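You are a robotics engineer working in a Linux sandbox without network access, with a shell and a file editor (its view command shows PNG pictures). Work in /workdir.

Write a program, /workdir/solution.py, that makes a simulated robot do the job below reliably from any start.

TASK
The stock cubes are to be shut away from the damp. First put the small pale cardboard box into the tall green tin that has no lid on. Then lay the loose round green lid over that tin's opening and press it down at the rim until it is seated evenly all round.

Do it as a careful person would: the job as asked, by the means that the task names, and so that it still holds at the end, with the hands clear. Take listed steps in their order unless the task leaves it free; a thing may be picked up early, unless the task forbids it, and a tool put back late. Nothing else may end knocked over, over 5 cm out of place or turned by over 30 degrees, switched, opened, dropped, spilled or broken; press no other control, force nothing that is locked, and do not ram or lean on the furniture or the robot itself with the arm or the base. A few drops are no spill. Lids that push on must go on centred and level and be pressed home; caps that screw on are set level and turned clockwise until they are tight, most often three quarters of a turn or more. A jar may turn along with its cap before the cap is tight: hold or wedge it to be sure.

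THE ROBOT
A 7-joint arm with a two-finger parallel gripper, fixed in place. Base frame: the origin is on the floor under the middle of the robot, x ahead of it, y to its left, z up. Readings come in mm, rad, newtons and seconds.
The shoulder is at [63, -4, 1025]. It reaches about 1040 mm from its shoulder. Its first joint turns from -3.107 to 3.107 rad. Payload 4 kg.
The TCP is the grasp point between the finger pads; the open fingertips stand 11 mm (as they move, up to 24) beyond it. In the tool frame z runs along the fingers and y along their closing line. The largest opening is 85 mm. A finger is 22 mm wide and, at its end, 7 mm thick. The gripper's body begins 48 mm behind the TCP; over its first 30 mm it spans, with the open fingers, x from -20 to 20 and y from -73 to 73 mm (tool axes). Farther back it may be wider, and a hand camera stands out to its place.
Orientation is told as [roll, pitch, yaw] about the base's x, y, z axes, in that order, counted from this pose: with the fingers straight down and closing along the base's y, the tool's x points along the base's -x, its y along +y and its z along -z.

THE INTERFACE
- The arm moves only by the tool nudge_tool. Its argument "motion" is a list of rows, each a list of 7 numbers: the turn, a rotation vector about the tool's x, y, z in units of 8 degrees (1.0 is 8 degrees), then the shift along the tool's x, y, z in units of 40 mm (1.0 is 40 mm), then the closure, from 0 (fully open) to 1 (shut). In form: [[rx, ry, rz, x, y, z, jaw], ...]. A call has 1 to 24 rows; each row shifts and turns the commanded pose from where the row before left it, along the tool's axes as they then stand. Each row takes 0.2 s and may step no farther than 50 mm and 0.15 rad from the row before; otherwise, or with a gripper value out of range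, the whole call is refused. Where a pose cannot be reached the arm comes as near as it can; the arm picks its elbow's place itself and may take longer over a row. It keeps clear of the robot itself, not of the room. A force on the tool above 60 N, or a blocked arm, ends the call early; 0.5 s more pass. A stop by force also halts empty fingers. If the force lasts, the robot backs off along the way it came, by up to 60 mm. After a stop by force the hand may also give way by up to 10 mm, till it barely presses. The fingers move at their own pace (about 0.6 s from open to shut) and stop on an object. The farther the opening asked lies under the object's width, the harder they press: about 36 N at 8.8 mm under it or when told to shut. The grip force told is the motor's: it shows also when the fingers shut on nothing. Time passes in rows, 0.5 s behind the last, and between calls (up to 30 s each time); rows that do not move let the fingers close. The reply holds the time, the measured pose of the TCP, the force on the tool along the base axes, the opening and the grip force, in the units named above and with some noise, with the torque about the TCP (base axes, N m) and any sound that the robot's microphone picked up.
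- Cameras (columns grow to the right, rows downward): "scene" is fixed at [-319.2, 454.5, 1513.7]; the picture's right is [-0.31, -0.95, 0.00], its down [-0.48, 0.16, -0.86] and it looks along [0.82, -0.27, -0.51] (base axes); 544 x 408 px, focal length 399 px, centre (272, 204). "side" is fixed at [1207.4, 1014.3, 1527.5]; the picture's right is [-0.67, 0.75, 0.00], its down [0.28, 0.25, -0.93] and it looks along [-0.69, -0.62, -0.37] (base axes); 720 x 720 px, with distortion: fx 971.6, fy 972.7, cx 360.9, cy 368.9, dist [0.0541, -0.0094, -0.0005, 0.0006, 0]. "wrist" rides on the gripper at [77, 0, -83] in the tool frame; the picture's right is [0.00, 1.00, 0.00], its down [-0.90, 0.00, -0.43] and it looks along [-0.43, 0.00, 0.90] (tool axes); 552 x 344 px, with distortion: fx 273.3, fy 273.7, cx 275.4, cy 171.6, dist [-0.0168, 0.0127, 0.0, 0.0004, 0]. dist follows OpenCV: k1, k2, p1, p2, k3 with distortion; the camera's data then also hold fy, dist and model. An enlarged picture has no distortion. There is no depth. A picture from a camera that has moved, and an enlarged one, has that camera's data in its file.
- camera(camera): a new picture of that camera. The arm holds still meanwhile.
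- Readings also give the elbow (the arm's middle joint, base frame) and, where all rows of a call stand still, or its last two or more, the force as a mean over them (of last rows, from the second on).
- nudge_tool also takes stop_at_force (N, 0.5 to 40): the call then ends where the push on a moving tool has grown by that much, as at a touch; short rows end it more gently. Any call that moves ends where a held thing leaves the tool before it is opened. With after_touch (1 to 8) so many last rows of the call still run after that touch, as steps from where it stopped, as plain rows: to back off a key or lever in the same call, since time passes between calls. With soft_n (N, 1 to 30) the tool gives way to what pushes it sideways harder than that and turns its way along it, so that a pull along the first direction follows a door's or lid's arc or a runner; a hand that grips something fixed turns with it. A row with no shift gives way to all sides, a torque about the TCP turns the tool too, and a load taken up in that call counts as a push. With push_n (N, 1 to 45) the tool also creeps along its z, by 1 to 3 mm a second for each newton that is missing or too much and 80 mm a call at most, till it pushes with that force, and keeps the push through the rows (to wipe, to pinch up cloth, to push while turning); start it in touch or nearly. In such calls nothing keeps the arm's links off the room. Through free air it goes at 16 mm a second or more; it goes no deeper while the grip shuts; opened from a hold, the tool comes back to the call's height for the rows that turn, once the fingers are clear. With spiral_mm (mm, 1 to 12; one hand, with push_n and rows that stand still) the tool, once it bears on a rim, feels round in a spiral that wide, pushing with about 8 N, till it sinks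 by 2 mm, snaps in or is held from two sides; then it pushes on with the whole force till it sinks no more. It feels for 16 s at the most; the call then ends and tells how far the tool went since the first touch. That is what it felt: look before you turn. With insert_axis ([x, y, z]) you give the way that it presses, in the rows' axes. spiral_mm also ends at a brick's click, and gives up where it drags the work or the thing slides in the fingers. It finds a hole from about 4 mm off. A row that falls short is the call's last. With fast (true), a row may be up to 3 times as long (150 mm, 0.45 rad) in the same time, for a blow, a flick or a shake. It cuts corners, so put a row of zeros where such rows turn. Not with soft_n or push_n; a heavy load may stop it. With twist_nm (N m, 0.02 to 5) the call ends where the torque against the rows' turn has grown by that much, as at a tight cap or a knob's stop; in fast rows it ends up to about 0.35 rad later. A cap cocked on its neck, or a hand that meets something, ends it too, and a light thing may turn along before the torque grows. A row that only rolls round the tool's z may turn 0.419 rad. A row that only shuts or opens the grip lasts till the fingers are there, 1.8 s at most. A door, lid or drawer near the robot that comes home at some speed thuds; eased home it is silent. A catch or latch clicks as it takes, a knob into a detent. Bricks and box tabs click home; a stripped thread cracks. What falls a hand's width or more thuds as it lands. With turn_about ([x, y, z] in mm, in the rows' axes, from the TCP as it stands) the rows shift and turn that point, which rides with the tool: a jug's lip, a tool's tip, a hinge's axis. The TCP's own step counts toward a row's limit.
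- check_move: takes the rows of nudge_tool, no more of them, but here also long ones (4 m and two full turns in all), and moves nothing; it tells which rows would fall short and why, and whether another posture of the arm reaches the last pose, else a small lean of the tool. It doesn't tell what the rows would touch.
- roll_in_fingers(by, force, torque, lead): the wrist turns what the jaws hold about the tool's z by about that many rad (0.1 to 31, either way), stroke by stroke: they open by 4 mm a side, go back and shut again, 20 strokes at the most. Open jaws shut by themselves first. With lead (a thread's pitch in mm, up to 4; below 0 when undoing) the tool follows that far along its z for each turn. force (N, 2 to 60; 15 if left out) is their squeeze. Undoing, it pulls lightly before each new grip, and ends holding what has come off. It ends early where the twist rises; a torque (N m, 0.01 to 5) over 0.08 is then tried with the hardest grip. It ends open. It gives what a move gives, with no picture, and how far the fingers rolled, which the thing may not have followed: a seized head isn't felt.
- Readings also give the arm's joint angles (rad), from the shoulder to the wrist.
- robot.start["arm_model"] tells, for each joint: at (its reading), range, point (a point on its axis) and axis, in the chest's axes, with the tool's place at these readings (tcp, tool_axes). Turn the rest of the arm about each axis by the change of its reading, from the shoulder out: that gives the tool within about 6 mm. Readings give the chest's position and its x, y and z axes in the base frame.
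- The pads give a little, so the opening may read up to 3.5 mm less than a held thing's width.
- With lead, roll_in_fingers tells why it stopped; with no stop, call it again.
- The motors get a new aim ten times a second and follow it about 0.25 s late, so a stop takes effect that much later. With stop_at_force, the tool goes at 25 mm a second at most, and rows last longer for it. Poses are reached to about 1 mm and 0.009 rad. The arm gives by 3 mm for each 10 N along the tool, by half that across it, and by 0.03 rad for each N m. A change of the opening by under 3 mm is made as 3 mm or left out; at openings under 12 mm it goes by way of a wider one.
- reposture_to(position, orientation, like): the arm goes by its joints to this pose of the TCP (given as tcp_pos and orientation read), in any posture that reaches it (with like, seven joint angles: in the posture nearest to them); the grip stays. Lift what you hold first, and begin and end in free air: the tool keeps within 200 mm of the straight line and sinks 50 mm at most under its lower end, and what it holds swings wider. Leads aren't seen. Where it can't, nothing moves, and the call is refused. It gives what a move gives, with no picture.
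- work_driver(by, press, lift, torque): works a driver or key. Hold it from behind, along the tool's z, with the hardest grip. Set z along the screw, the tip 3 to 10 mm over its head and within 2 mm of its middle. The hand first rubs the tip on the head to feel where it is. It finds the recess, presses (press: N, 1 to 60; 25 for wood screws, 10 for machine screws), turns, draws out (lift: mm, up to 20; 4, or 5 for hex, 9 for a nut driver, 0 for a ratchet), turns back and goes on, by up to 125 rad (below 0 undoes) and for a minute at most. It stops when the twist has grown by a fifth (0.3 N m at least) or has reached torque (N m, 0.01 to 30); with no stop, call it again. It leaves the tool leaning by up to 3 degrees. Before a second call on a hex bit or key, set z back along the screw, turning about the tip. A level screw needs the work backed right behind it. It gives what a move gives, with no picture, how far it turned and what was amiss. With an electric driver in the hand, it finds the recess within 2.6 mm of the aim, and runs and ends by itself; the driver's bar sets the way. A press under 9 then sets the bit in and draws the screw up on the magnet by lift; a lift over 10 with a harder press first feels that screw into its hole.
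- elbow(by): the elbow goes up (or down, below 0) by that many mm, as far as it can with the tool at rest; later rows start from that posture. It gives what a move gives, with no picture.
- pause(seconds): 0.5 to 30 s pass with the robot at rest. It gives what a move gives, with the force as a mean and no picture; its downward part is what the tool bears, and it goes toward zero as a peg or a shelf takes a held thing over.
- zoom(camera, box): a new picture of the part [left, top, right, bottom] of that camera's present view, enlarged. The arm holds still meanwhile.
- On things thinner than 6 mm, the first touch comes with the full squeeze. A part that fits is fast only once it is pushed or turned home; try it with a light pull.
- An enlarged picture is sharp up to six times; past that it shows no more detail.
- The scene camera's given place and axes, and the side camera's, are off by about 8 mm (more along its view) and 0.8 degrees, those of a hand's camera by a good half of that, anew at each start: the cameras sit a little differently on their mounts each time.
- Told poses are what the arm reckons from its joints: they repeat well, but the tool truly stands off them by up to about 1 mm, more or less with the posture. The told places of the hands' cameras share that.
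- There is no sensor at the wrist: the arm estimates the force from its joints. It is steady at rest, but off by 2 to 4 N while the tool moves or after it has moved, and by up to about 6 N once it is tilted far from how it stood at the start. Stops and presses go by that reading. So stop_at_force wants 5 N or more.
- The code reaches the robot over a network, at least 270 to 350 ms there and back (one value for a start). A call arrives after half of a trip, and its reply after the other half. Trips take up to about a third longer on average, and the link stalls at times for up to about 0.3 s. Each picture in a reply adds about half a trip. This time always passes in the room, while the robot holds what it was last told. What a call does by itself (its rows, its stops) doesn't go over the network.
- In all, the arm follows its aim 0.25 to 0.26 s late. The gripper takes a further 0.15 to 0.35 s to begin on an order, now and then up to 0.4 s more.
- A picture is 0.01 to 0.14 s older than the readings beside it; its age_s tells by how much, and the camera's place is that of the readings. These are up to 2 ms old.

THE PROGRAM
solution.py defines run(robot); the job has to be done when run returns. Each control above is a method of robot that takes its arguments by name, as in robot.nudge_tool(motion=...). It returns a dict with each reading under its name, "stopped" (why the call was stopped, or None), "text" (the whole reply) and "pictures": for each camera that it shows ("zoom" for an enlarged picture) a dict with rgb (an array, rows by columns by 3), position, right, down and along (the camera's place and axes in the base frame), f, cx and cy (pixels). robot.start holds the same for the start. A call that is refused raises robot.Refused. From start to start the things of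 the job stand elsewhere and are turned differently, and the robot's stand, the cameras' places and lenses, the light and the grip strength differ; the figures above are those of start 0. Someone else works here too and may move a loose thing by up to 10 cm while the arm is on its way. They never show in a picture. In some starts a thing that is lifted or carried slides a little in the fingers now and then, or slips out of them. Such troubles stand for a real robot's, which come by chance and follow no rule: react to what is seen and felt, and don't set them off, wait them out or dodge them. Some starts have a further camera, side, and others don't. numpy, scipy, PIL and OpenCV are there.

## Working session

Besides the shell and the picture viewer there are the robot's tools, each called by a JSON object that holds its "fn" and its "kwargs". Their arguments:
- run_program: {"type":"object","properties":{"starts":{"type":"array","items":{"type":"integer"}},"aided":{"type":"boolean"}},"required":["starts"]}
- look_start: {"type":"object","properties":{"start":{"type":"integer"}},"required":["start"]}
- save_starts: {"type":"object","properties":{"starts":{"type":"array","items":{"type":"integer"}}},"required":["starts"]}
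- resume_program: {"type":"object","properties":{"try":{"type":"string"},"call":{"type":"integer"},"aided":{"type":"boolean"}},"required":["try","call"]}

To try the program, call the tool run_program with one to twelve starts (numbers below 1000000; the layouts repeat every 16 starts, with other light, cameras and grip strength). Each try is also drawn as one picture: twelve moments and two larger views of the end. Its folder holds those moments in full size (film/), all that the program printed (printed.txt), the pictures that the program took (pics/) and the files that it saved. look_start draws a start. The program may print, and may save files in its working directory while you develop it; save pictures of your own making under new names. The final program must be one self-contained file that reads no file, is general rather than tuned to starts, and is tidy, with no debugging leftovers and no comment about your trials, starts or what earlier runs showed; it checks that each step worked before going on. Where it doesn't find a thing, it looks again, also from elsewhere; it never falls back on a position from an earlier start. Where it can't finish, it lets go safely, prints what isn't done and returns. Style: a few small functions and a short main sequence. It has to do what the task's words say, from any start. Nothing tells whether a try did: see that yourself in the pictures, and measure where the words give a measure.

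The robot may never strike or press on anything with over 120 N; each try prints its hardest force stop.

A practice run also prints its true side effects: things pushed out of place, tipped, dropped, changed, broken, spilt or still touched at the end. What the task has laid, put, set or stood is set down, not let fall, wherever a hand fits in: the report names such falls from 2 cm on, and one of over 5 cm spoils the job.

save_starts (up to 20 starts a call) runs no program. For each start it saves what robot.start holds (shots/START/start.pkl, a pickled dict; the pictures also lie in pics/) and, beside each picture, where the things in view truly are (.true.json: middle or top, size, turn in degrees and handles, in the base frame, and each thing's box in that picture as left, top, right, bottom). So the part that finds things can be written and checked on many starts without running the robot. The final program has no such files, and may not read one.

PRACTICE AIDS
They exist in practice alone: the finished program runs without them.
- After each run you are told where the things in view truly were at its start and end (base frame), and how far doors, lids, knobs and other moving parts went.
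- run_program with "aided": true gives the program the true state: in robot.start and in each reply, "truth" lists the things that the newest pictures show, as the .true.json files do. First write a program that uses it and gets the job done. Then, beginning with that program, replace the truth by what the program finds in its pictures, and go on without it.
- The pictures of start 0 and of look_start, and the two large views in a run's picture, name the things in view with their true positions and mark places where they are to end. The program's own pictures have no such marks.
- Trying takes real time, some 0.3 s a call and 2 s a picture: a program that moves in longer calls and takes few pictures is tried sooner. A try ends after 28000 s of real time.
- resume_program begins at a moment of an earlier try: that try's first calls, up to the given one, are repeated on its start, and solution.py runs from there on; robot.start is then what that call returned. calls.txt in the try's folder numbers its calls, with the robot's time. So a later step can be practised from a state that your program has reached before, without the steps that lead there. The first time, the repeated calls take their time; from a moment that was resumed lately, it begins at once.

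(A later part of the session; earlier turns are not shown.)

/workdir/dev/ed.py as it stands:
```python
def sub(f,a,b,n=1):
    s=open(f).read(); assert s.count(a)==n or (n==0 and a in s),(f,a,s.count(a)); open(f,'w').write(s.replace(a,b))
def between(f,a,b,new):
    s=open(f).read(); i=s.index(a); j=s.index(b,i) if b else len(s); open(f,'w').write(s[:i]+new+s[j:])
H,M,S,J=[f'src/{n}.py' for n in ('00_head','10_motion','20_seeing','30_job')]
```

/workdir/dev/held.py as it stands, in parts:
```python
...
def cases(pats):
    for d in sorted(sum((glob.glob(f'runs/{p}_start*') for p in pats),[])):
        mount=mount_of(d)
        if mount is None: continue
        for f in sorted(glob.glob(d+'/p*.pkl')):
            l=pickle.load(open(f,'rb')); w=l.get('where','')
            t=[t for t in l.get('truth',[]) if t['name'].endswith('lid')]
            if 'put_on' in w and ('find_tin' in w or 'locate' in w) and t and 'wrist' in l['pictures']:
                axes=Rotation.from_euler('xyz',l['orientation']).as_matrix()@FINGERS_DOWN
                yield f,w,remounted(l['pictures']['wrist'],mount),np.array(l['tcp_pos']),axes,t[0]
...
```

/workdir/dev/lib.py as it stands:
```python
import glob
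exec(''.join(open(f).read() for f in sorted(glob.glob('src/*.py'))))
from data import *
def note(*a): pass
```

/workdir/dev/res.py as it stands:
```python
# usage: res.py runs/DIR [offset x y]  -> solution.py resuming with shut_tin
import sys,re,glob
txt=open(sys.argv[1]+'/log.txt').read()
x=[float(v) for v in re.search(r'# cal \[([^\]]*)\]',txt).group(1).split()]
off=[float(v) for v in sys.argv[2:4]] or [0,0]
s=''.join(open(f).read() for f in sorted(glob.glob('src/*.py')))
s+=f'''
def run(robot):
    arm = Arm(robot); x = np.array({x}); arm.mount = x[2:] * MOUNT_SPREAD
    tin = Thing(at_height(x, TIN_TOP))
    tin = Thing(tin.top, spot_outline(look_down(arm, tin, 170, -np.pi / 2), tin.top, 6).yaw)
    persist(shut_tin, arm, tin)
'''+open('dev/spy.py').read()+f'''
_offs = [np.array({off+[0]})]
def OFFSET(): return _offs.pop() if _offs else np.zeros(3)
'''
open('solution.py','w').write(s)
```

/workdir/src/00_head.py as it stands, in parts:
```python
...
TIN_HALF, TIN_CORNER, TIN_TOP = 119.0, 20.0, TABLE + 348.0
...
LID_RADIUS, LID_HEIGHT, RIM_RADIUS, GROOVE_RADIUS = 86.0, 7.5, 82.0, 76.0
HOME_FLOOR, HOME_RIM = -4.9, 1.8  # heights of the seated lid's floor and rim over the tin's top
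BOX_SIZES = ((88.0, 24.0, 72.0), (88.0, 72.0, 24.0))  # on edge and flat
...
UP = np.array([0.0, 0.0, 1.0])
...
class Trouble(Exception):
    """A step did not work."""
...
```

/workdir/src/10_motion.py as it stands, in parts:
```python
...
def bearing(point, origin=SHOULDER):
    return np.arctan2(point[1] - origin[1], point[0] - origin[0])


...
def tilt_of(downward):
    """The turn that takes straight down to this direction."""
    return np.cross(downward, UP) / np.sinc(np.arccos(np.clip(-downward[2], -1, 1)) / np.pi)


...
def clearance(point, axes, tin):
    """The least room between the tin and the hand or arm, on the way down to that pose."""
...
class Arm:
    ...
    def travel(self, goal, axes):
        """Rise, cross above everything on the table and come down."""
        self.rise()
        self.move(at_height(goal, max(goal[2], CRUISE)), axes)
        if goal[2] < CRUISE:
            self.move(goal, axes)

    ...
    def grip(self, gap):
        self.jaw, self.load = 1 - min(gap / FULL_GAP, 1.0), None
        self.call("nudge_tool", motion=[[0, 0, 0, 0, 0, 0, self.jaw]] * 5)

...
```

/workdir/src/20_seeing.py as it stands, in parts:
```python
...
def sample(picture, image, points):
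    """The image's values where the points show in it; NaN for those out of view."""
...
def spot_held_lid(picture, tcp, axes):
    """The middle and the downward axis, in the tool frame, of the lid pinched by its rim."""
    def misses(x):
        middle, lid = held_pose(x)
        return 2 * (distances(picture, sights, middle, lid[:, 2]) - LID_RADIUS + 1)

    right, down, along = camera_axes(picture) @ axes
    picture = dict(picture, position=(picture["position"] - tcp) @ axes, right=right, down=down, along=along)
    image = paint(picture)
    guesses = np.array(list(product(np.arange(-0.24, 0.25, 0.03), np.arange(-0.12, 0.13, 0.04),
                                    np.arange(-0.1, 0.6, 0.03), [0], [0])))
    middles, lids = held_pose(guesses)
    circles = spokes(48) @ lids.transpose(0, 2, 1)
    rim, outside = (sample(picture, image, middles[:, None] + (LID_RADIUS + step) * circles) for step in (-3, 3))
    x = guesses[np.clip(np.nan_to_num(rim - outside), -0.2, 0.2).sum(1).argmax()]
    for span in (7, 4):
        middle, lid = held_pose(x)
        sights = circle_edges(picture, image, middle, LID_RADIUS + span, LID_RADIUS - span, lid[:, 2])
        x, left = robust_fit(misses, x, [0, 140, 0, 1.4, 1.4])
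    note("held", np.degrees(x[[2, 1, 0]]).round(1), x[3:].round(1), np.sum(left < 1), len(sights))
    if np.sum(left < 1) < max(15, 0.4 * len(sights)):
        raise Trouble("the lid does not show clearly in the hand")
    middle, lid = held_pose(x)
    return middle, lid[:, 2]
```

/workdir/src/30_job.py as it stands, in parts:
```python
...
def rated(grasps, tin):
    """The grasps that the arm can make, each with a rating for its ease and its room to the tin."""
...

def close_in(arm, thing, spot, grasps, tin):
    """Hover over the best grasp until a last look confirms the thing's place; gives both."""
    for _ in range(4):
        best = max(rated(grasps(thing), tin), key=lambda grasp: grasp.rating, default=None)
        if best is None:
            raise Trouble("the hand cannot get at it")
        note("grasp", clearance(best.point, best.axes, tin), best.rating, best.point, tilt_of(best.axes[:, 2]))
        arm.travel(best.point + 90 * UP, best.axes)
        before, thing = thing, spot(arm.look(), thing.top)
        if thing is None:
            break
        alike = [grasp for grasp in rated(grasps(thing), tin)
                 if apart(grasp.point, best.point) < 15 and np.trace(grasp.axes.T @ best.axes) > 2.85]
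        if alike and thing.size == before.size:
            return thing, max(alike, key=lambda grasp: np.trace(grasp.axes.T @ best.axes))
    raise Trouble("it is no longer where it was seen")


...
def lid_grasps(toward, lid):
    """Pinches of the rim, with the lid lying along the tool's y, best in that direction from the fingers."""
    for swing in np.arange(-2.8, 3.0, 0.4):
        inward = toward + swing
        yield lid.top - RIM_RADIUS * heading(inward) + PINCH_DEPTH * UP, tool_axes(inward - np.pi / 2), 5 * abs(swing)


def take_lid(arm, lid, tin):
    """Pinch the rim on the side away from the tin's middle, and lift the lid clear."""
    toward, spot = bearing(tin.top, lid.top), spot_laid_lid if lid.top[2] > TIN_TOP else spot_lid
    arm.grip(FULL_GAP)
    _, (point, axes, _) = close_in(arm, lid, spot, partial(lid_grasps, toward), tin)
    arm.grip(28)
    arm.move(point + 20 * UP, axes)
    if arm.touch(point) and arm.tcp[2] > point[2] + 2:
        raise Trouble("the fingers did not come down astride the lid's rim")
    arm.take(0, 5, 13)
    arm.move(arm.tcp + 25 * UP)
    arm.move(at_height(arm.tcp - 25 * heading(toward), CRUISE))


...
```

View /workdir/m.png

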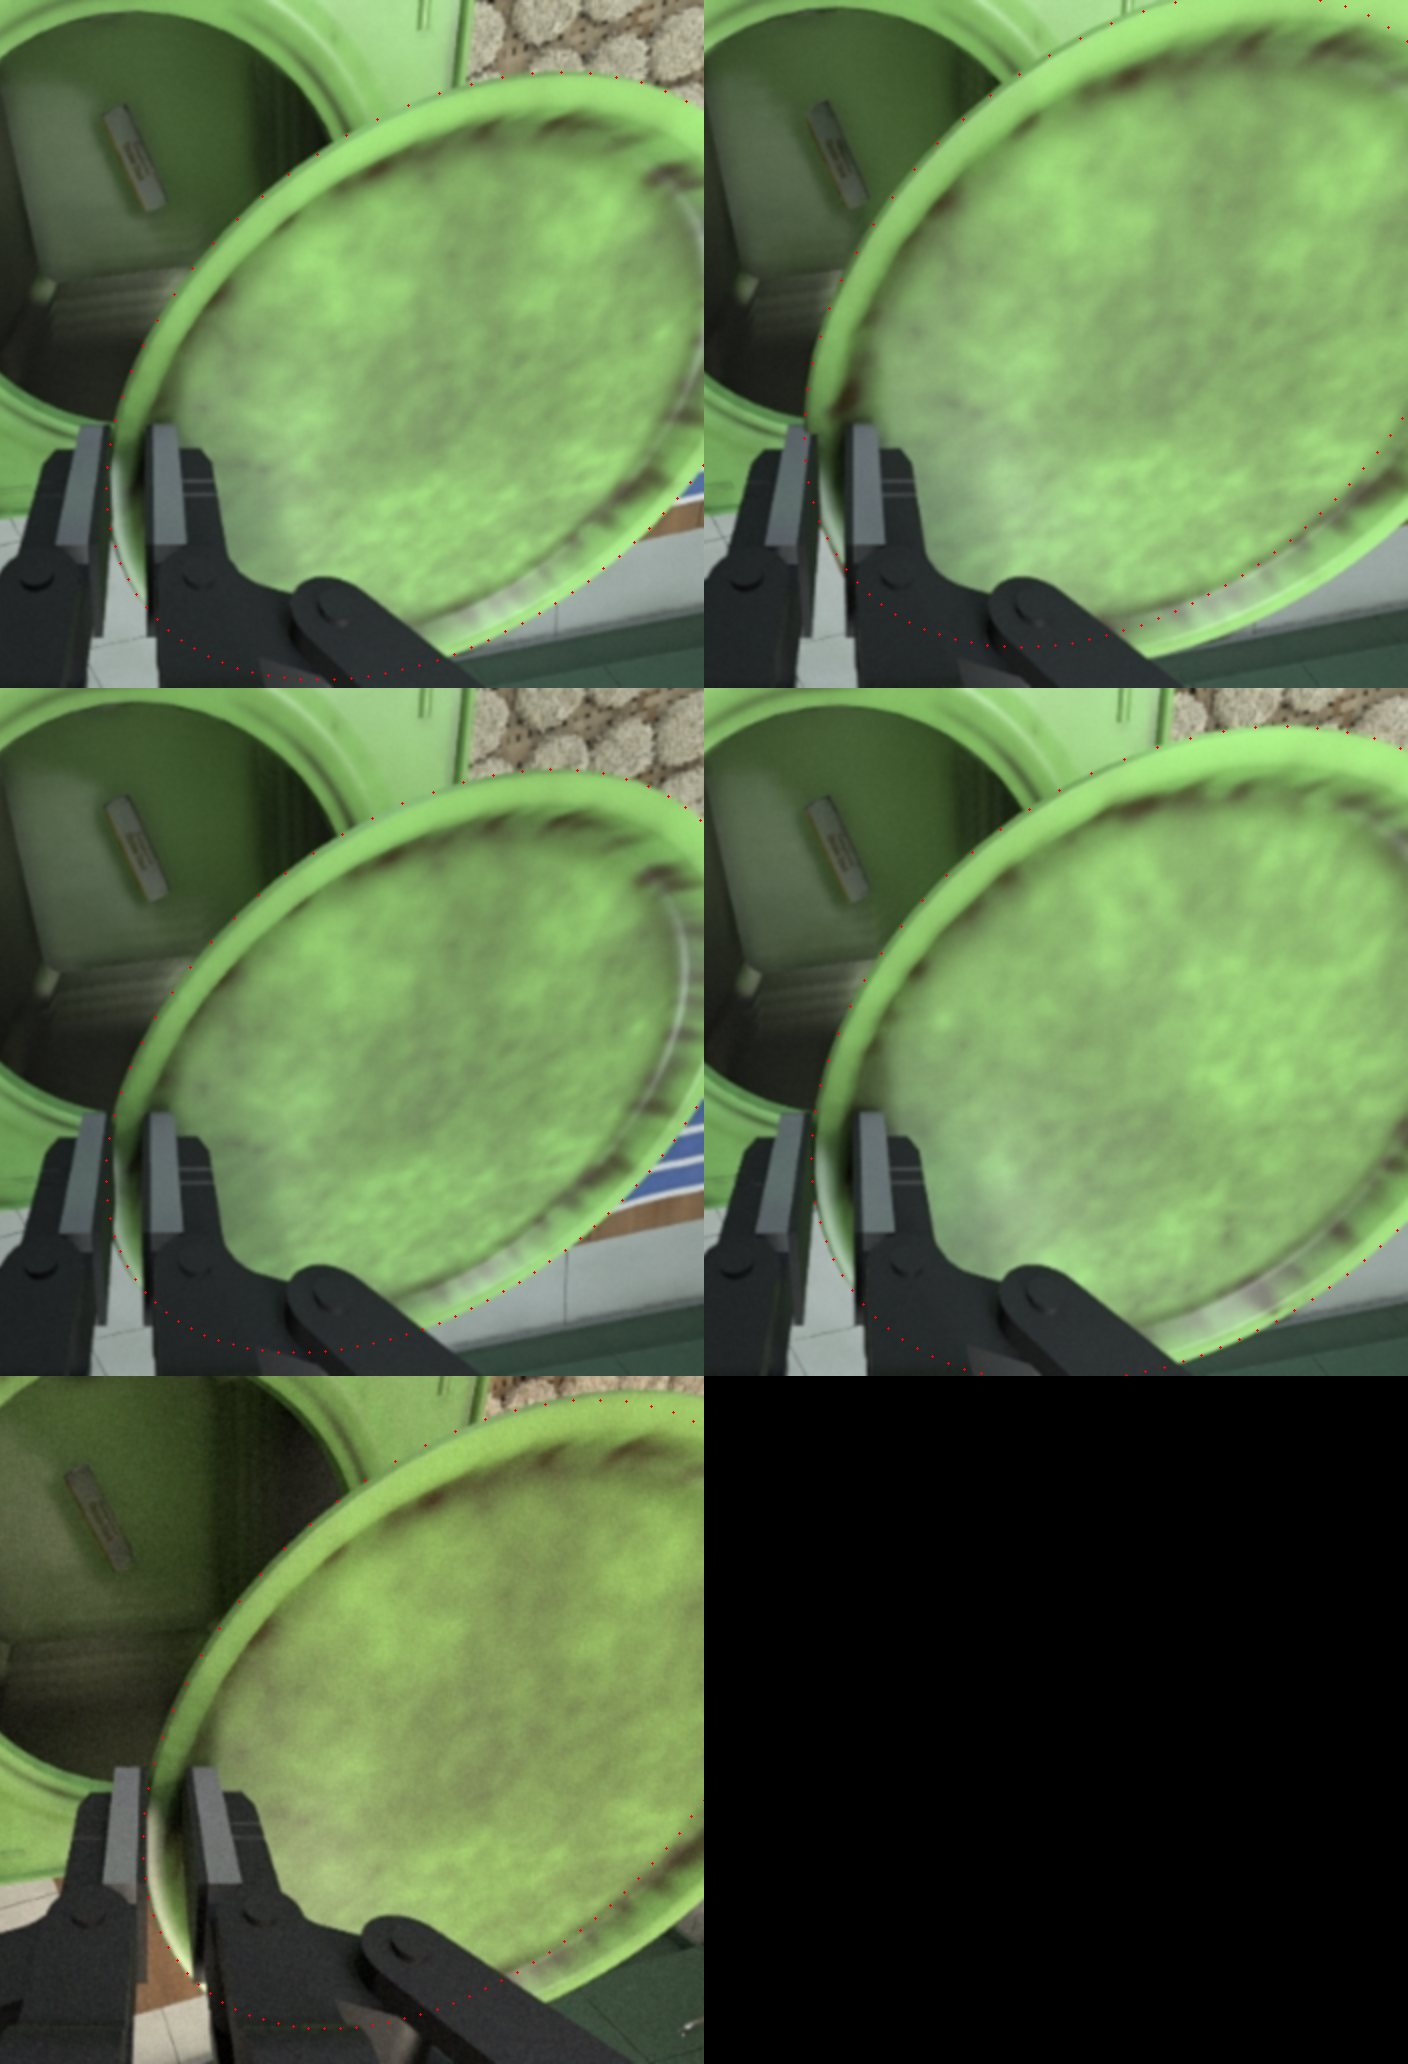

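```bash
cd /workdir && python - <<'E'
import sys; sys.path.insert(0,'dev')
from ed import *
sub(S,'''    rim, outside = (sample(picture, image, middles[:, None] + (LID_RADIUS + step) * circles) for step in (-3, 3))
    x = guesses[np.clip(np.nan_to_num(rim - outside), -0.2, 0.2).sum(1).argmax()]
''','''    rim, *outside = (sample(picture, image, middles[:, None] + (LID_RADIUS + step) * circles) for step in (-4, 2, 5, 8))
    x = guesses[np.clip(np.nan_to_num(rim - np.fmax.reduce(outside)), -0.3, 0.3).sum(1).argmax()]
''')
sub('dev/held.py',"if 'put_on' in w and ('find_tin' in w or 'locate' in w) and","if 'put_on' in w and ('find_tin' in w or 'locate' in w or int(d[5:8])>62) and")
E
python dev/held.py 051 06[1-8] 07? | awk '{$1="";print}' | cut -c1-120
```

```text
 [ 4.6 -0.1 -0.5] [-1.6 1.3] 36 54 051_start32/p110.pkl [-1.1 0.9 0.4] tilt 2 1.5
 [ 3.3 -0.4 -1.5] [-0.1 -0.5] 42 62 051_start33/p129.pkl [ 0.3 0.1 -1.3] tilt 3 2.7
 [ 7.5 -0.3 -5.6] [ 0.1 -0.5] 36 48 051_start34/p066.pkl [ 1.1 -0.3 -1.4] tilt 3 3.2
 [ 5.1 0. -7.3] [ 0.1 -0.4] 33 44 051_start36/p060.pkl [ 2.3 0.7 -1.1] tilt 5 5.0
 [11. -0.3 -2.2] [-1.5 -1.2] 50 68 051_start37/p058.pkl [-1.4 -1.2 -1.3] tilt 11 10.6
 [7.7 0.1 0.3] [ 0.3 -0.8] 43 61 051_start38/p055.pkl [-1.1 0.5 -1.2] tilt 8 7.6
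 [ 8.8 -0.2 7. ] [0.8 0.5] 46 65 051_start39/p057.pkl [-0.8 1.8 -0.6] tilt 9 8.6
 [ 9.9 -0.5 -2.4] [ 0.1 -0.4] 26 46 061_start41/p055.pkl [0.4 1. 0.9] tilt 1 1.1
 [ 5.7 -0.1 -2.5] [ 0.3 -0.6] 35 52 061_start42/p057.pkl [ 1.5 0.4 -0.2] tilt 6 5.9
 [12.4 -0.4 -0.1] [-2.1 -0.8] 52 68 061_start43/p073.pkl [-1.5 -0.7 1.1] tilt 3 3.2
 [20.2 -1.9 -6.3] [ 1.4 -2.4] 70 86 061_start44/p112.pkl [-0. 2.7 0.2] tilt 20 19.4
 [ 6.6 -0.9 -7.3] [-1.2 -0.7] 36 47 061_start45/p055.pkl [-0. 0.3 -0.7] tilt 5 5.6
 [11.8 -0.5 -0.3] [-0.7 -0.5] 59 73 061_start46/p055.pkl [ 0.4 -0.3 0.5] tilt 12 11.8
 [15.7 -2.4 -2.4] [-0.7 -1.9] 79 94 061_start47/p053.pkl [-3.2 -0.4 -0. ] tilt 13 12.9
 [9.9 0.8 4.3] [-0.8 -1.3] 57 64 063_start45/p020.pkl [-0.1 -0.3 -0.7] tilt 9 8.9
 [9.9 0.8 4.3] [-0.8 -1.3] 57 64 063_start45/p021.pkl [-0.1 -0.3 -0.7] tilt 9 8.9
 [14.6 -2.8 -3.6] [-1.4 -2.5] 81 90 064_start46/p020.pkl [ 0.5 -0.7 0.1] tilt 15 14.7
 [14.6 -2.8 -3.5] [-1.5 -2.5] 79 92 064_start46/p021.pkl [ 0.5 -0.8 0.1] tilt 15 14.6
 [16.1 -3. -3.6] [-1.2 -1.3] 86 90 065_start46/p020.pkl [ 0.3 -1.2 -0.8] tilt 17 16.5
 [16.1 -2.9 -3.6] [-1.2 -1.6] 87 92 065_start46/p021.pkl [ 0.3 -1.2 -0.1] tilt 17 16.5
 [ 6.4 -0.4 -4.7] [-1.5 -0.2] 41 50 066_start45/p037.pkl [-0.4 -0.2 -0.9] tilt 5 5.2
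 [ 6.4 -0.3 -4.5] [-1.5 -0.1] 42 50 066_start45/p038.pkl [-0.7 -0.2 -0.8] tilt 5 5.2
 [ 5.3 -0.3 -1. ] [ 0.2 -0.6] 48 57 067_start42/p020.pkl [ 1.9 0.4 -0.9] tilt 6 5.5
 [ 5.3 -0.4 -1. ] [ 0.2 -0.4] 48 57 067_start42/p021.pkl [ 1.8 0.4 -0.7] tilt 6 5.5
 [10.2 0. 4. ] [ 1.3 -1.2] 50 60 068_start41/p020.pkl [0.2 1.1 0.7] tilt 2 1.6
 [10.3 0. 4. ] [ 1.3 -1.1] 47 60 068_start41/p021.pkl [ 0.2 1.3 -0.1] tilt 2 1.7
 [11.8 2.7 5.3] [-0.6 -0. ] 57 73 073_start45/p021.pkl [-0.1 0.5 0.8] tilt 12 11.4
 [11.8 2.6 5.3] [-0.5 -0. ] 57 73 073_start45/p022.pkl [-0.1 0.7 0.8] tilt 12 11.4
 [ 7.2 -1.7 0.8] [-0.5 -2.2] 52 62 073_start45/p057.pkl [ 0.4 -0.1 -1. ] tilt 6 6.4
 [ 7.2 -2. 0.4] [-0.7 -2. ] 50 61 073_start45/p058.pkl [-0.3 0.2 -0.9] tilt 7 6.4
 [8.5 0.1 4.7] [ 1. -1.3] 41 58 074_start41/p021.pkl [ 0.2 0.7 -0.1] tilt 1 0.3
 [8.5 0.2 4.6] [ 0.9 -1.1] 48 58 074_start41/p022.pkl [0.2 0.7 0.1] tilt 0 0.4
 0. 0.2 -0.3] [1.1 0.9 0.7]
```

```bash
cd /workdir && python - <<'E'
import sys; sys.path.insert(0,'dev')
from ed import *
sub(H,'-4.9, 1.8','-4.9, 2.8')
between(J,'def close_in','        before, thing = thing','''def hover(arm, grasps, tin):
    """Hold the hand over the best of the grasps, and give that one."""
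    best = max(rated(grasps, tin), key=lambda grasp: grasp.rating, default=None)
    if best is None:
        raise Trouble("the hand cannot get at it")
    note("grasp", clearance(best.point, best.axes, tin), best.rating, best.point, tilt_of(best.axes[:, 2]))
    arm.travel(best.point + 90 * UP, best.axes)
    return best


def close_in(arm, thing, spot, grasps, tin):
    """Hover over a thing until a last look confirms its place; gives the thing and the grasp."""
    for _ in range(4):
        best = hover(arm, grasps(thing), tin)
''')
between(J,'    toward, spot = bearing','    arm.grip(28)','''    toward = bearing(tin.top, lid.top)
    if lid.top[2] > TIN_TOP:
        point, axes, _ = hover(arm, lid_grasps(toward, lid), tin)
    else:
        _, (point, axes, _) = close_in(arm, lid, spot_lid, partial(lid_grasps, toward), tin)
''')
E
python dev/res.py runs/061_start41 10 5
```

```text
(no output)
```

{"fn": "resume_program", "kwargs": {"try": "061_start41", "call": 41, "aided": true}}

```text
start 41: the program ran to its end; ended at 334 s after 121 calls; force stops 0; side effects: none; picture: runs/075_start41/film.png
truly, at the start (base frame, mm): stock cube box middle [798.0, 116.0, 756.0], turned -28.0 degrees; stained cracker tin middle [566.0, 330.0, 895.0], turned -54.0 degrees
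truly, at the end (base frame, mm): stained cracker tin middle [566.0, 330.0, 895.0], turned -54.0 degrees; stained tin lid middle [563.0, 329.0, 1068.0], turned 95.0 degrees
truly, parts that move: dial turns from 0 (shut) to 355 (open) degrees: 0 at the start, 0 to 0 on the way, 0 at the end
```

```bash
cd /workdir && python dev/rep.py 075 | cut -c1-1500; python dev/res.py runs/061_start42 3 -3
```

```text
41: on 0.01(14,0) l0.33 (78/120) room175 l0.35 (113/113) t0.08 (61/62) held 7.2 -0.2 4.3 1.1 0.2 43 55 laid 5.4 on 0.22(10,6) T[573 333 1071] room54 t0.08 (58/58) held 6.2 1.3 -0. 1.4 0.4 33 44 laid 5.7 on 0.26(0,0) T[564 329 1070] plate 1.1 0.0 0.0 0.8 e1.1 F7 {snap@85} >-0.6 e0.2 F5 >0.1 e0.4 F5 >0.3 e-0.8 F3 >-1.7 e-0.1 F3 >-0.3 END [563 329 1068] 1
```

{"fn": "resume_program", "kwargs": {"try": "061_start42", "call": 42, "aided": true}}

```text
start 42: the program ran to its end; ended at 408 s after 156 calls; force stops 1, the hardest at 60 N; side effects: none; picture: runs/076_start42/film.png
truly, at the start (base frame, mm): stock cube box middle [710.0, 215.0, 758.0], turned -75.0 degrees; stained cracker tin middle [432.0, 276.0, 894.0], turned 46.0 degrees
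truly, at the end (base frame, mm): stock cube box middle [413.0, 288.0, 760.0], turned -28.0 degrees; stained cracker tin middle [433.0, 277.0, 894.0], turned 46.0 degrees; stained tin lid middle [433.0, 277.0, 1066.0], turned 102.0 degrees
truly, parts that move: dial turns from 0 (shut) to 355 (open) degrees: 0 at the start, 0 to 0 on the way, 0 at the end
```

```bash
cd /workdir && python dev/rep.py 076 | cut -c1-1500; python dev/res.py runs/061_start46 -50 -40
```

```text
42: on 0.02(105,116) l0.35 (92/120) room162 l0.38 (112/113) t0.08 (71/71) held 6. -0.2 -0.9 0. -0.9 43 60 laid 6.5 on 0.25(3,-2) T[433 274 1070] plate -0.4 -0.1 -0.2 -0.3 e3.5 room57 t0.07 (70/70) held 7.8 0.2 -3.8 0.5 -0.4 37 52 laid 6.1 on 0.24(0,0) T[432 276 1068] plate -0.4 -0.2 -0.3 -0.4 e0.9 {snap@118} F0 >-0.5 e-0.1 F6 >-0.1 e-0.1 F5 >-0.1 e-0.2 F5 >-0.2 e-0.1 F3 >-0.1 END [433 277 1066] 0
```

{"fn": "resume_program", "kwargs": {"try": "061_start46", "call": 41, "aided": true}}

```text
start 46: the program ran to its end; ended at 404 s after 152 calls; force stops 0; side effects: none; picture: runs/077_start46/film.png
truly, at the start (base frame, mm): stock cube box middle [760.0, 213.0, 756.0], turned -159.0 degrees; stained cracker tin middle [418.0, 346.0, 894.0], turned 83.0 degrees
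truly, at the end (base frame, mm): stock cube box middle [414.0, 344.0, 760.0], turned 162.0 degrees; stained cracker tin middle [418.0, 346.0, 894.0], turned 83.0 degrees; stained tin lid middle [419.0, 347.0, 1066.0], turned 59.0 degrees
truly, parts that move: dial turns from 0 (shut) to 355 (open) degrees: 0 at the start, 0 to 0 on the way, 0 at the end
```

```bash
cd /workdir && python dev/rep.py 077 | cut -c1-1500
```

```text
46: on 0.03(-9,6) l0.32 (67/120) room129 l0.38 (101/114) t0.04 (70/70) held 13.3 -1.6 -3. -1. -0.7 67 75 laid 6.6 on 0.23(-50,-40) T[368 306 1072] room57 | TROUBLE the load slipped out of the fingers OUTLINE 0.23 [8. 0. 0.] on 0.26(39,28) T[463 375 1072] room53 | TROUBLE the fingers did not come down astride the lid's rim on 0.25(39,28) T[463 374 1072] room53 t0.12 (77/78) held 14.4 0.5 6.2 -1.9 -0.9 80 93 laid 6.2 on 0.21(0,0) T[418 346 1068] plate -0.2 -0.0 -0.1 -0.3 e1.4 F2 {snap@115} >-0.0 e0.0 F4 >0.0 e-0.2 F3 >-0.2 e0.1 F2 >0.2 e-0.3 F5 >-0.2 END [419 347 1066] 0
```

```bash
cd /workdir && cl() { sed -E "s/'insert_axis'[^]]*\]//; s/J \[[^]]*\]//; s/persist\/shut_tin\///" | cut -c1-250; }; grep -B4 -A6 "^118 " runs/076*/log.txt | cl; echo; grep -B7 "astride" runs/077*/log.txt | cl; echo; grep -B9 "load slipped" runs/077*/log.txt | cl;  echo; grep -B7 "pressed 0 -1.7" runs/075*/log.txt | cl
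```

```text
115 319.5 seat_lid/rest_on/poise/move nudge {'motion': 1} [487.8, 278.6, 1102.9] [-0.002, 0.005, -1.573] F [0.6, 0.3, -0.5] gap 0.0 28.9   
116 322.3 seat_lid/rest_on nudge {'motion': 10} [489.1, 280.1, 1087.7] [0.003, 0.007, -1.573] F [-1.5, 0.3, 7.5] gap 0.0 29.4   
   # ease 0.86 [489.1 280.1] [-1.5, 0.3, 7.5]
117 324.7 seat_lid/press/push nudge {'motion': 8, 'push_n': 20, } [488.9, 280.2, 1087.2] [0.012, 0.007, -1.573] F [-1.7, -0.3, 19.2] gap 0.0 30.3   
118 326.3 seat_lid/press/push nudge {'motion': 8, 'push_n': 45, } [490.5, 281.8, 1086.8] [0.026, 0.01, -1.574] F [0.2, 0.9, 1.9] gap 0.0 29.5  stopped in row 4: the force on the tool passed its limit at 60 N (the  ['heard: snap']
   # force [0.2, 0.9, 1.9]
119 328.7 seat_lid/press/push nudge {'motion': 8, 'push_n': 5, } [490.2, 281.7, 1086.6] [0.028, 0.011, -1.574] F [0.2, 1.0, 5.8] gap 0.0 29.5   
120 330.3 seat_lid/press/back_off nudge {'motion': 4} [488.3, 280.6, 1132.5] [0.026, 0.011, -1.574] F [0.7, -0.3, -0.9] gap 0.0 28.7   
   # pressed 0 -0.45
121 331.4 seat_lid/rest_on/poise/move nudge {'motion': 1} [488.4, 280.4, 1132.1] [0.026, 0.011, -1.574] F [0.7, -0.3, -0.8] gap 0.0 29.3   
122 333.2 seat_lid/rest_on/poise/move nudge {'motion': 4} [349.5, 279.2, 1119.5] [0.0, 0.003, -1.573] F [1.7, 1.7, -0.3] gap 0.0 29.0   

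   # laid lid 0.26 0 [39.  28.5  0. ]
   # grasp 53.88 29.91 [ 530.53  422.29 1092.5 ] [ 0.05 -0.05  0.  ]
44 172.5 take_lid/hover/travel/move nudge {'motion': 24} [506.5, 402.9, 1193.5] [-0.176, 0.106, 2.849] F [1.3, 2.7, 0.0] gap 84.8 0.1   
45 174.6 take_lid/hover/travel/move nudge {'motion': 6} [530.5, 421.3, 1181.2] [-0.251, -0.024, 2.208] F [1.7, -0.6, -0.3] gap 84.8 0.0   
46 177.0 take_lid/grip nudge {'motion': 5} [530.4, 421.2, 1181.6] [-0.253, -0.024, 2.209] F [1.6, -0.7, -0.2] gap 28.1 0.0   
47 178.2 take_lid/move nudge {'motion': 2} [530.3, 422.8, 1113.3] [-0.115, -0.014, 2.197] F [2.1, -0.3, 0.3] gap 28.1 0.1   
48 182.1 take_lid/touch nudge {'motion': 14, 'stop_at_force': 6} [530.1, 422.1, 1094.9] [-0.113, -0.012, 2.199] F [2.6, 1.5, 2.3] gap 28.1 0.1  stopped in row 14: the force on the tool changed by as much as was ask 
   # TROUBLE the fingers did not come down astride the lid's rim

31 143.5 take_lid/hover/travel/move nudge {'motion': 4} [304.1, 252.9, 1182.0] [0.005, 0.002, -0.888] F [2.3, 0.3, 1.0] gap 85.2 0.1   
32 146.3 take_lid/grip nudge {'motion': 5} [304.1, 252.7, 1181.9] [0.002, 0.002, -0.888] F [2.9, 1.3, 1.4] gap 28.4 0.1   
33 147.6 take_lid/move nudge {'motion': 2} [304.4, 253.4, 1112.6] [-0.003, 0.002, -0.879] F [1.2, 0.0, 3.4] gap 28.4 0.0   
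34 151.2 take_lid/touch nudge {'motion': 14, 'stop_at_force': 6} [304.1, 253.2, 1093.1] [-0.002, 0.002, -0.879] F [3.1, -1.2, 0.3] gap 28.4 0.0   
35 153.5 take_lid/take/grip nudge {'motion': 5} [304.1, 253.3, 1093.6] [0.002, 0.002, -0.88] F [2.1, -0.6, 2.4] gap 7.1 27.0   
36 154.9 take_lid/move nudge {'motion': 2} [304.7, 252.8, 1118.1] [-0.004, 0.002, -0.88] F [1.4, -0.7, -0.3] gap 7.1 26.8   
37 156.3 take_lid/move nudge {'motion': 3} [285.4, 236.8, 1168.4] [-0.002, 0.002, -0.88] F [2.9, 0.6, -0.9] gap 7.1 26.7   
38 158.0 put_on/move nudge {'motion': 4} [350.4, 290.9, 1166.9] [0.0, -0.002, -0.879] F [0.5, 0.6, -0.5] gap 7.1 26.8   
39 159.8 put_on/locate/aim/travel/move nudge {'motion': 4} [430.3, 332.3, 1193.3] [0.0, 0.004, -0.808] F [1.3, 1.0, 0.8] gap 0.0 21.9  stopped in row 4: the held thing left the tool; the commanded pose is  
   # TROUBLE the load slipped out of the fingers

105 297.9 seat_lid/rest_on nudge {'motion': 10} [642.8, 326.7, 1096.9] [0.211, 0.115, -1.557] F [5.1, -0.9, 6.4] gap 0.0 34.2   
   # ease -0.78 [642.8 326.7] [5.1, -0.9, 6.4]
106 300.3 seat_lid/press/push nudge {'motion': 8, 'push_n': 20, } [644.5, 326.0, 1096.0] [0.232, 0.121, -1.557] F [7.2, -1.2, 19.5] gap 0.0 33.7   
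107 303.2 seat_lid/press/push nudge {'motion': 8, 'push_n': 45, } [646.3, 325.5, 1096.1] [0.272, 0.122, -1.553] F [0.4, -3.6, 2.5] gap 0.0 34.4  stopped in row 8: the arm was blocked (hand on something outside); the 
   # force [0.4, -3.6, 2.5]
108 305.6 seat_lid/press/push nudge {'motion': 8, 'push_n': 5, } [646.4, 325.4, 1096.1] [0.272, 0.127, -1.554] F [-0.3, -4.0, 4.4] gap 0.0 34.5   
109 307.2 seat_lid/press/back_off nudge {'motion': 4} [634.1, 319.2, 1137.8] [0.27, 0.127, -1.555] F [2.6, -1.4, -1.2] gap 0.0 34.8   
   # pressed 0 -1.74
```

```bash
cd /workdir && wc -l src/*.py && cat src/00_head.py src/10_motion.py
```

```text
   63 src/00_head.py
  212 src/10_motion.py
  232 src/20_seeing.py
  324 src/30_job.py
  831 total
"""Put the stock cube box into the open tin, lay the lid on and press it home.

Lengths are in mm, angles in rad, places in the base frame.
"""
from collections import namedtuple
from contextlib import suppress
from dataclasses import dataclass
from functools import partial
from itertools import product

import cv2
import numpy as np
from scipy import ndimage, optimize
from scipy.spatial.transform import Rotation

# The things.
TABLE = 720.0
TIN_HALF, TIN_CORNER, TIN_TOP = 119.0, 20.0, TABLE + 348.0
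HOLE_RADIUS, NECK_DEPTH = 81.2, 10.0
LID_RADIUS, LID_HEIGHT, RIM_RADIUS, GROOVE_RADIUS = 86.0, 7.5, 82.0, 76.0
HOME_FLOOR, HOME_RIM = -4.9, 2.8  # heights of the seated lid's floor and rim over the tin's top
BOX_SIZES = ((88.0, 24.0, 72.0), (88.0, 72.0, 24.0))  # on edge and flat

# The robot.
SHOULDER = np.array([60.0, 0.0, 1025.0])
UPPER_ARM, FOREARM, HAND_LENGTH, LINK_RADIUS = 420.0, 314.0, 309.5, 55.0
FULL_GAP, FINGERTIP, TIP_HALF_SIZE = 85.0, 24.0, (11.0, 7.0)
MOUNT_SPREAD = np.array([4.0, 4.0, 4.0, 0.008, 0.008, 0.008])  # likely shift and turn of the hand camera
HAND_BALLS = np.array([[0, -50, -58, 25], [0, 50, -58, 25], [-32, 0, -103, 26], [75, -25, -108, 28],
                       [75, 25, -108, 28], [55, -22, -155, 28], [55, 22, -155, 28], [0, 0, -110, 42],
                       [0, 0, -170, 45], [0, 0, -240, 48]], float)  # x, y, z, radius in the tool frame
UP = np.array([0.0, 0.0, 1.0])
FINGERS_DOWN = np.diag([-1.0, 1.0, -1.0])

# The work.
CRUISE = TIN_TOP + 100.0
PINCH_DEPTH = 19.0  # of the lid's top beyond the TCP
PRESS_RADIUS, CORNER_RADIUS = 57.0, 112.0  # the fingertips just inside the lid's rim, and on the tin beside it
SEARCH_PLACES = ((290, 1.4), (290, 2.1), (290, 0.7), (520, 1.4), (290, -1.4), (290, -0.7), (290, -2.1),
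                 (250, 0.0), (520, -1.4), (520, 2.0), (520, -2.0))  # distance and direction from the tin

Grasp = namedtuple("Grasp", "point axes rating")
Load = namedtuple("Load", "point axes gap")  # where it was taken, and the opening on it


@dataclass
class Thing:
    top: np.ndarray  # the middle of its top face
    yaw: float = 0.0
    size: tuple = ()


class Trouble(Exception):
    """A step did not work."""


class OutOfReach(Trouble):
    """The arm has no good posture for a pose."""


class Exhausted(Trouble):
    """A step did not work, though it has tried all that it can."""


# ---------------------------------------------------------------- moving

def turn(vector):
    return Rotation.from_rotvec(vector).as_matrix()


def heading(angle):
    return np.array([np.cos(angle), np.sin(angle), 0.0])


def bearing(point, origin=SHOULDER):
    return np.arctan2(point[1] - origin[1], point[0] - origin[0])


def apart(first, second):
    return np.linalg.norm((first - second)[:2])


def at_height(point, z):
    return np.array([point[0], point[1], z])


def polar(point):
    return np.array([apart(point, SHOULDER), bearing(point), point[2]])


def tool_axes(yaw, tilt=(0.0, 0.0, 0.0)):
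    return turn(tilt) @ turn(yaw * UP) @ FINGERS_DOWN


def tilt_of(downward):
    """The turn that takes straight down to this direction."""
    return np.cross(downward, UP) / np.sinc(np.arccos(np.clip(-downward[2], -1, 1)) / np.pi)


def yaw_of(axes):
    level = turn(-tilt_of(axes[:, 2])) @ axes
    return np.arctan2(-level[1, 0], -level[0, 0])


def last_joint(point, yaw):
    return (yaw - bearing(point)) % (2 * np.pi) - np.pi


def elbow_for(wrist):
    """Where the raised elbow is with the wrist there; None if the arm is too stretched or folded."""
    span = np.linalg.norm(wrist - SHOULDER)
    if not 300 < span < 718:
        return None
    slope = (np.arcsin((wrist - SHOULDER)[2] / span)
             + np.arccos((span ** 2 + UPPER_ARM ** 2 - FOREARM ** 2) / (2 * span * UPPER_ARM)))
    return SHOULDER + UPPER_ARM * (np.cos(slope) * heading(bearing(wrist)) + np.sin(slope) * UP)


def leaned(point, axes, offset=(0.0, 0.0, 0.0)):
    """The axes, leaned outward just enough to bring that offset from the TCP to the point."""
    for lean in np.arange(0.0, 1.0, 0.01):
        result = turn(lean * heading(bearing(point) - np.pi / 2)) @ axes
        wrist = point - result @ offset - HAND_LENGTH * result[:, 2]
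        elbow = elbow_for(wrist)
        if elbow is not None and (wrist - elbow) @ result[:, 2] > FOREARM * np.cos(1.93):
            return result
    raise OutOfReach("a place is out of reach")


def clearance(point, axes, tin):
    """The least room between the tin and the hand or arm, on the way down to that pose."""
    balls = []
    for z in np.linspace(point[2], CRUISE, 4):
        tcp = at_height(point, z)
        hand = leaned(tcp, axes)
        wrist = tcp - HAND_LENGTH * hand[:, 2]
        elbow = elbow_for(wrist)
        balls += [[*(tcp + hand @ ball[:3]), ball[3]] for ball in HAND_BALLS]
        balls += [[*p, LINK_RADIUS] for end in (SHOULDER, wrist) for p in np.linspace(elbow, end, 8)]
    balls = np.array(balls)
    local = (balls[:, :3] - tin.top) @ turn(tin.yaw * UP)
    beside = np.linalg.norm(np.maximum(np.abs(local[:, :2]) - TIN_HALF + TIN_CORNER, 0), axis=1) - TIN_CORNER
    return np.min(np.hypot(np.maximum(beside, 0), np.maximum(local[:, 2], 0)) - balls[:, 3])


class Arm:
    """The robot with its newest readings, the sounds heard so far and its camera's mounting error."""

    def __init__(self, robot):
        self.robot, self.state, self.jaw, self.sounds = robot, robot.start, 0.0, ""
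        self.mount = np.zeros(6)
        self.load = None

    def call(self, control, **arguments):
        try:
            reply = getattr(self.robot, control)(**arguments)
        except self.robot.Refused as refusal:
            raise Trouble(str(refusal)) from refusal
        self.state = {**self.state, **reply}
        self.sounds += "".join(line for line in reply["text"].splitlines() if line.startswith("heard"))
        if self.load and (self.state["finger_gap"] < self.load.gap - 4.5 or "left the tool" in str(reply["stopped"])):
            self.load = None
            raise Trouble("the load slipped out of the fingers")
        return reply

    @property
    def tcp(self):
        return np.array(self.state["tcp_pos"], float)

    @property
    def axes(self):
        return Rotation.from_euler("xyz", self.state["orientation"]).as_matrix() @ FINGERS_DOWN

    @property
    def tip_height(self):
        """The height of the lowest edge of the shut fingertips."""
        return self.tcp[2] + FINGERTIP * self.axes[2, 2] - np.abs(self.axes[2, :2]) @ TIP_HALF_SIZE

    def follow(self, poses, step, **options):
        """Go through the poses in rows of at most step; tells why it stopped, if it did."""
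        rows, point, axes = [], self.tcp, self.axes
        for goal, goal_axes in poses:
            spin, shift = Rotation.from_matrix(axes.T @ goal_axes).as_rotvec(), goal - point
            count = int(max(np.linalg.norm(shift) / step, np.linalg.norm(spin) / 0.13)) + 1
            for _ in range(count):
                rows.append([*np.degrees(spin / count) / 8, *(axes.T @ shift / count / 40), self.jaw])
                axes = axes @ turn(spin / count)
            point = goal
        for first in range(0, len(rows), 24):
            reply = self.call("nudge_tool", motion=np.array(rows[first:first + 24]).tolist(), **options)
            if reply["stopped"] or "out of reach" in reply["text"]:
                return reply["stopped"] or "out of reach"
        return None

    def way_to(self, goal, axes, step):
        """Poses along an arc round the shoulder, turning the way that the last joint allows."""
        yaw, tilt, end_tilt = yaw_of(self.axes), tilt_of(self.axes[:, 2]), tilt_of(axes[:, 2])
        wound = bearing(self.tcp) + self.state["joint angles"][6] - np.pi
        yaw += 2 * np.pi * np.round((wound - yaw) / (2 * np.pi))
        end_yaw = bearing(goal) + last_joint(goal, yaw_of(axes)) - np.pi
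        angle = np.hypot(end_yaw - yaw, np.linalg.norm(end_tilt - tilt))
        count = int(max(np.linalg.norm(goal - self.tcp) / step, angle / 0.11)) + 1
        for share in np.arange(1, count + 1) / count:
            radius, direction, z = polar(self.tcp) + share * (polar(goal) - polar(self.tcp))
            point = at_height(SHOULDER + radius * heading(direction), z)
            yield point, leaned(point, tool_axes(yaw + share * (end_yaw - yaw), tilt + share * (end_tilt - tilt)))

    def move(self, goal, axes=None):
        """Go through free air, slower with a load, and make sure of having got there."""
        axes, step = self.axes if axes is None else axes, 25.0 if self.load else 40.0
        for _ in range(3):
            stopped = self.follow(list(self.way_to(goal, axes, step)), step)
            if stopped and stopped != "out of reach":
                raise Trouble(stopped)
            if abs(self.state["joint angles"][2]) > 0.4:
                self.call("elbow", by=100)
            if np.linalg.norm(self.tcp - goal) < 4:
                return
        raise OutOfReach("the arm did not get where it was sent")

    def rise(self):
        if self.tcp[2] < CRUISE - 10:
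            self.move(at_height(self.tcp, CRUISE))

    def travel(self, goal, axes):
        """Rise, cross above everything on the table and come down."""
        self.rise()
        self.move(at_height(goal, max(goal[2], CRUISE)), axes)
        if goal[2] < CRUISE:
            self.move(goal, axes)

    def unwind(self, goal, yaw):
        """Go by the joints, high over the table, into the upright posture that the moves rely on."""
        angles = Rotation.from_matrix(leaned(goal, tool_axes(yaw)) @ FINGERS_DOWN).as_euler("xyz")
        self.call("reposture_to", position=goal.tolist(), orientation=angles.tolist(),
                  like=[float(bearing(goal)), 0.3, 0.0, 0.9, 0.0, 1.9, float(last_joint(goal, yaw))])

    def touch(self, goal, step=1.5):
        """Go gently toward the goal; tells whether the hand met something on the way."""
        stopped = self.follow([(goal, self.axes)], step, stop_at_force=6)
        if stopped == "out of reach":
            raise Trouble(stopped)
        return bool(stopped)

    def push(self, force):
        self.call("nudge_tool", motion=[[0, 0, 0, 0, 0, 0, self.jaw]] * 8, push_n=force, insert_axis=(-self.axes[2]).tolist())

    def back_off(self):
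        self.call("nudge_tool", motion=[[0, 0, 0, 0, 0, -0.3, self.jaw]] * 4)

    def grip(self, gap):
        self.jaw, self.load = 1 - min(gap / FULL_GAP, 1.0), None
        self.call("nudge_tool", motion=[[0, 0, 0, 0, 0, 0, self.jaw]] * 5)

    def take(self, gap, least, most):
        """Close to that gap on a thing whose thickness is within those bounds."""
        self.grip(gap)
        if not least < self.state["finger_gap"] < most:
            raise Trouble("the fingers did not close on the thing")
        self.load = Load(self.tcp, self.axes, self.state["finger_gap"])

    def release(self):
        self.grip(self.state["finger_gap"] + 12)

    def aim(self, target, distance, yaw):
        """Hold the hand that far off the target, with the target in its camera's free view."""
        yaw = bearing(target) + np.clip(last_joint(target, yaw), -2.7, 2.7) - np.pi
        offset = np.array([45.0 - 0.22 * distance, 0.0, distance])
        axes = leaned(target, tool_axes(yaw), offset)
        self.travel(target - axes @ offset, axes)

    def look(self, camera="wrist"):
        picture = self.call("camera", camera=camera)["pictures"][camera]
        return remounted(picture, self.mount) if camera == "wrist" else picture
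```

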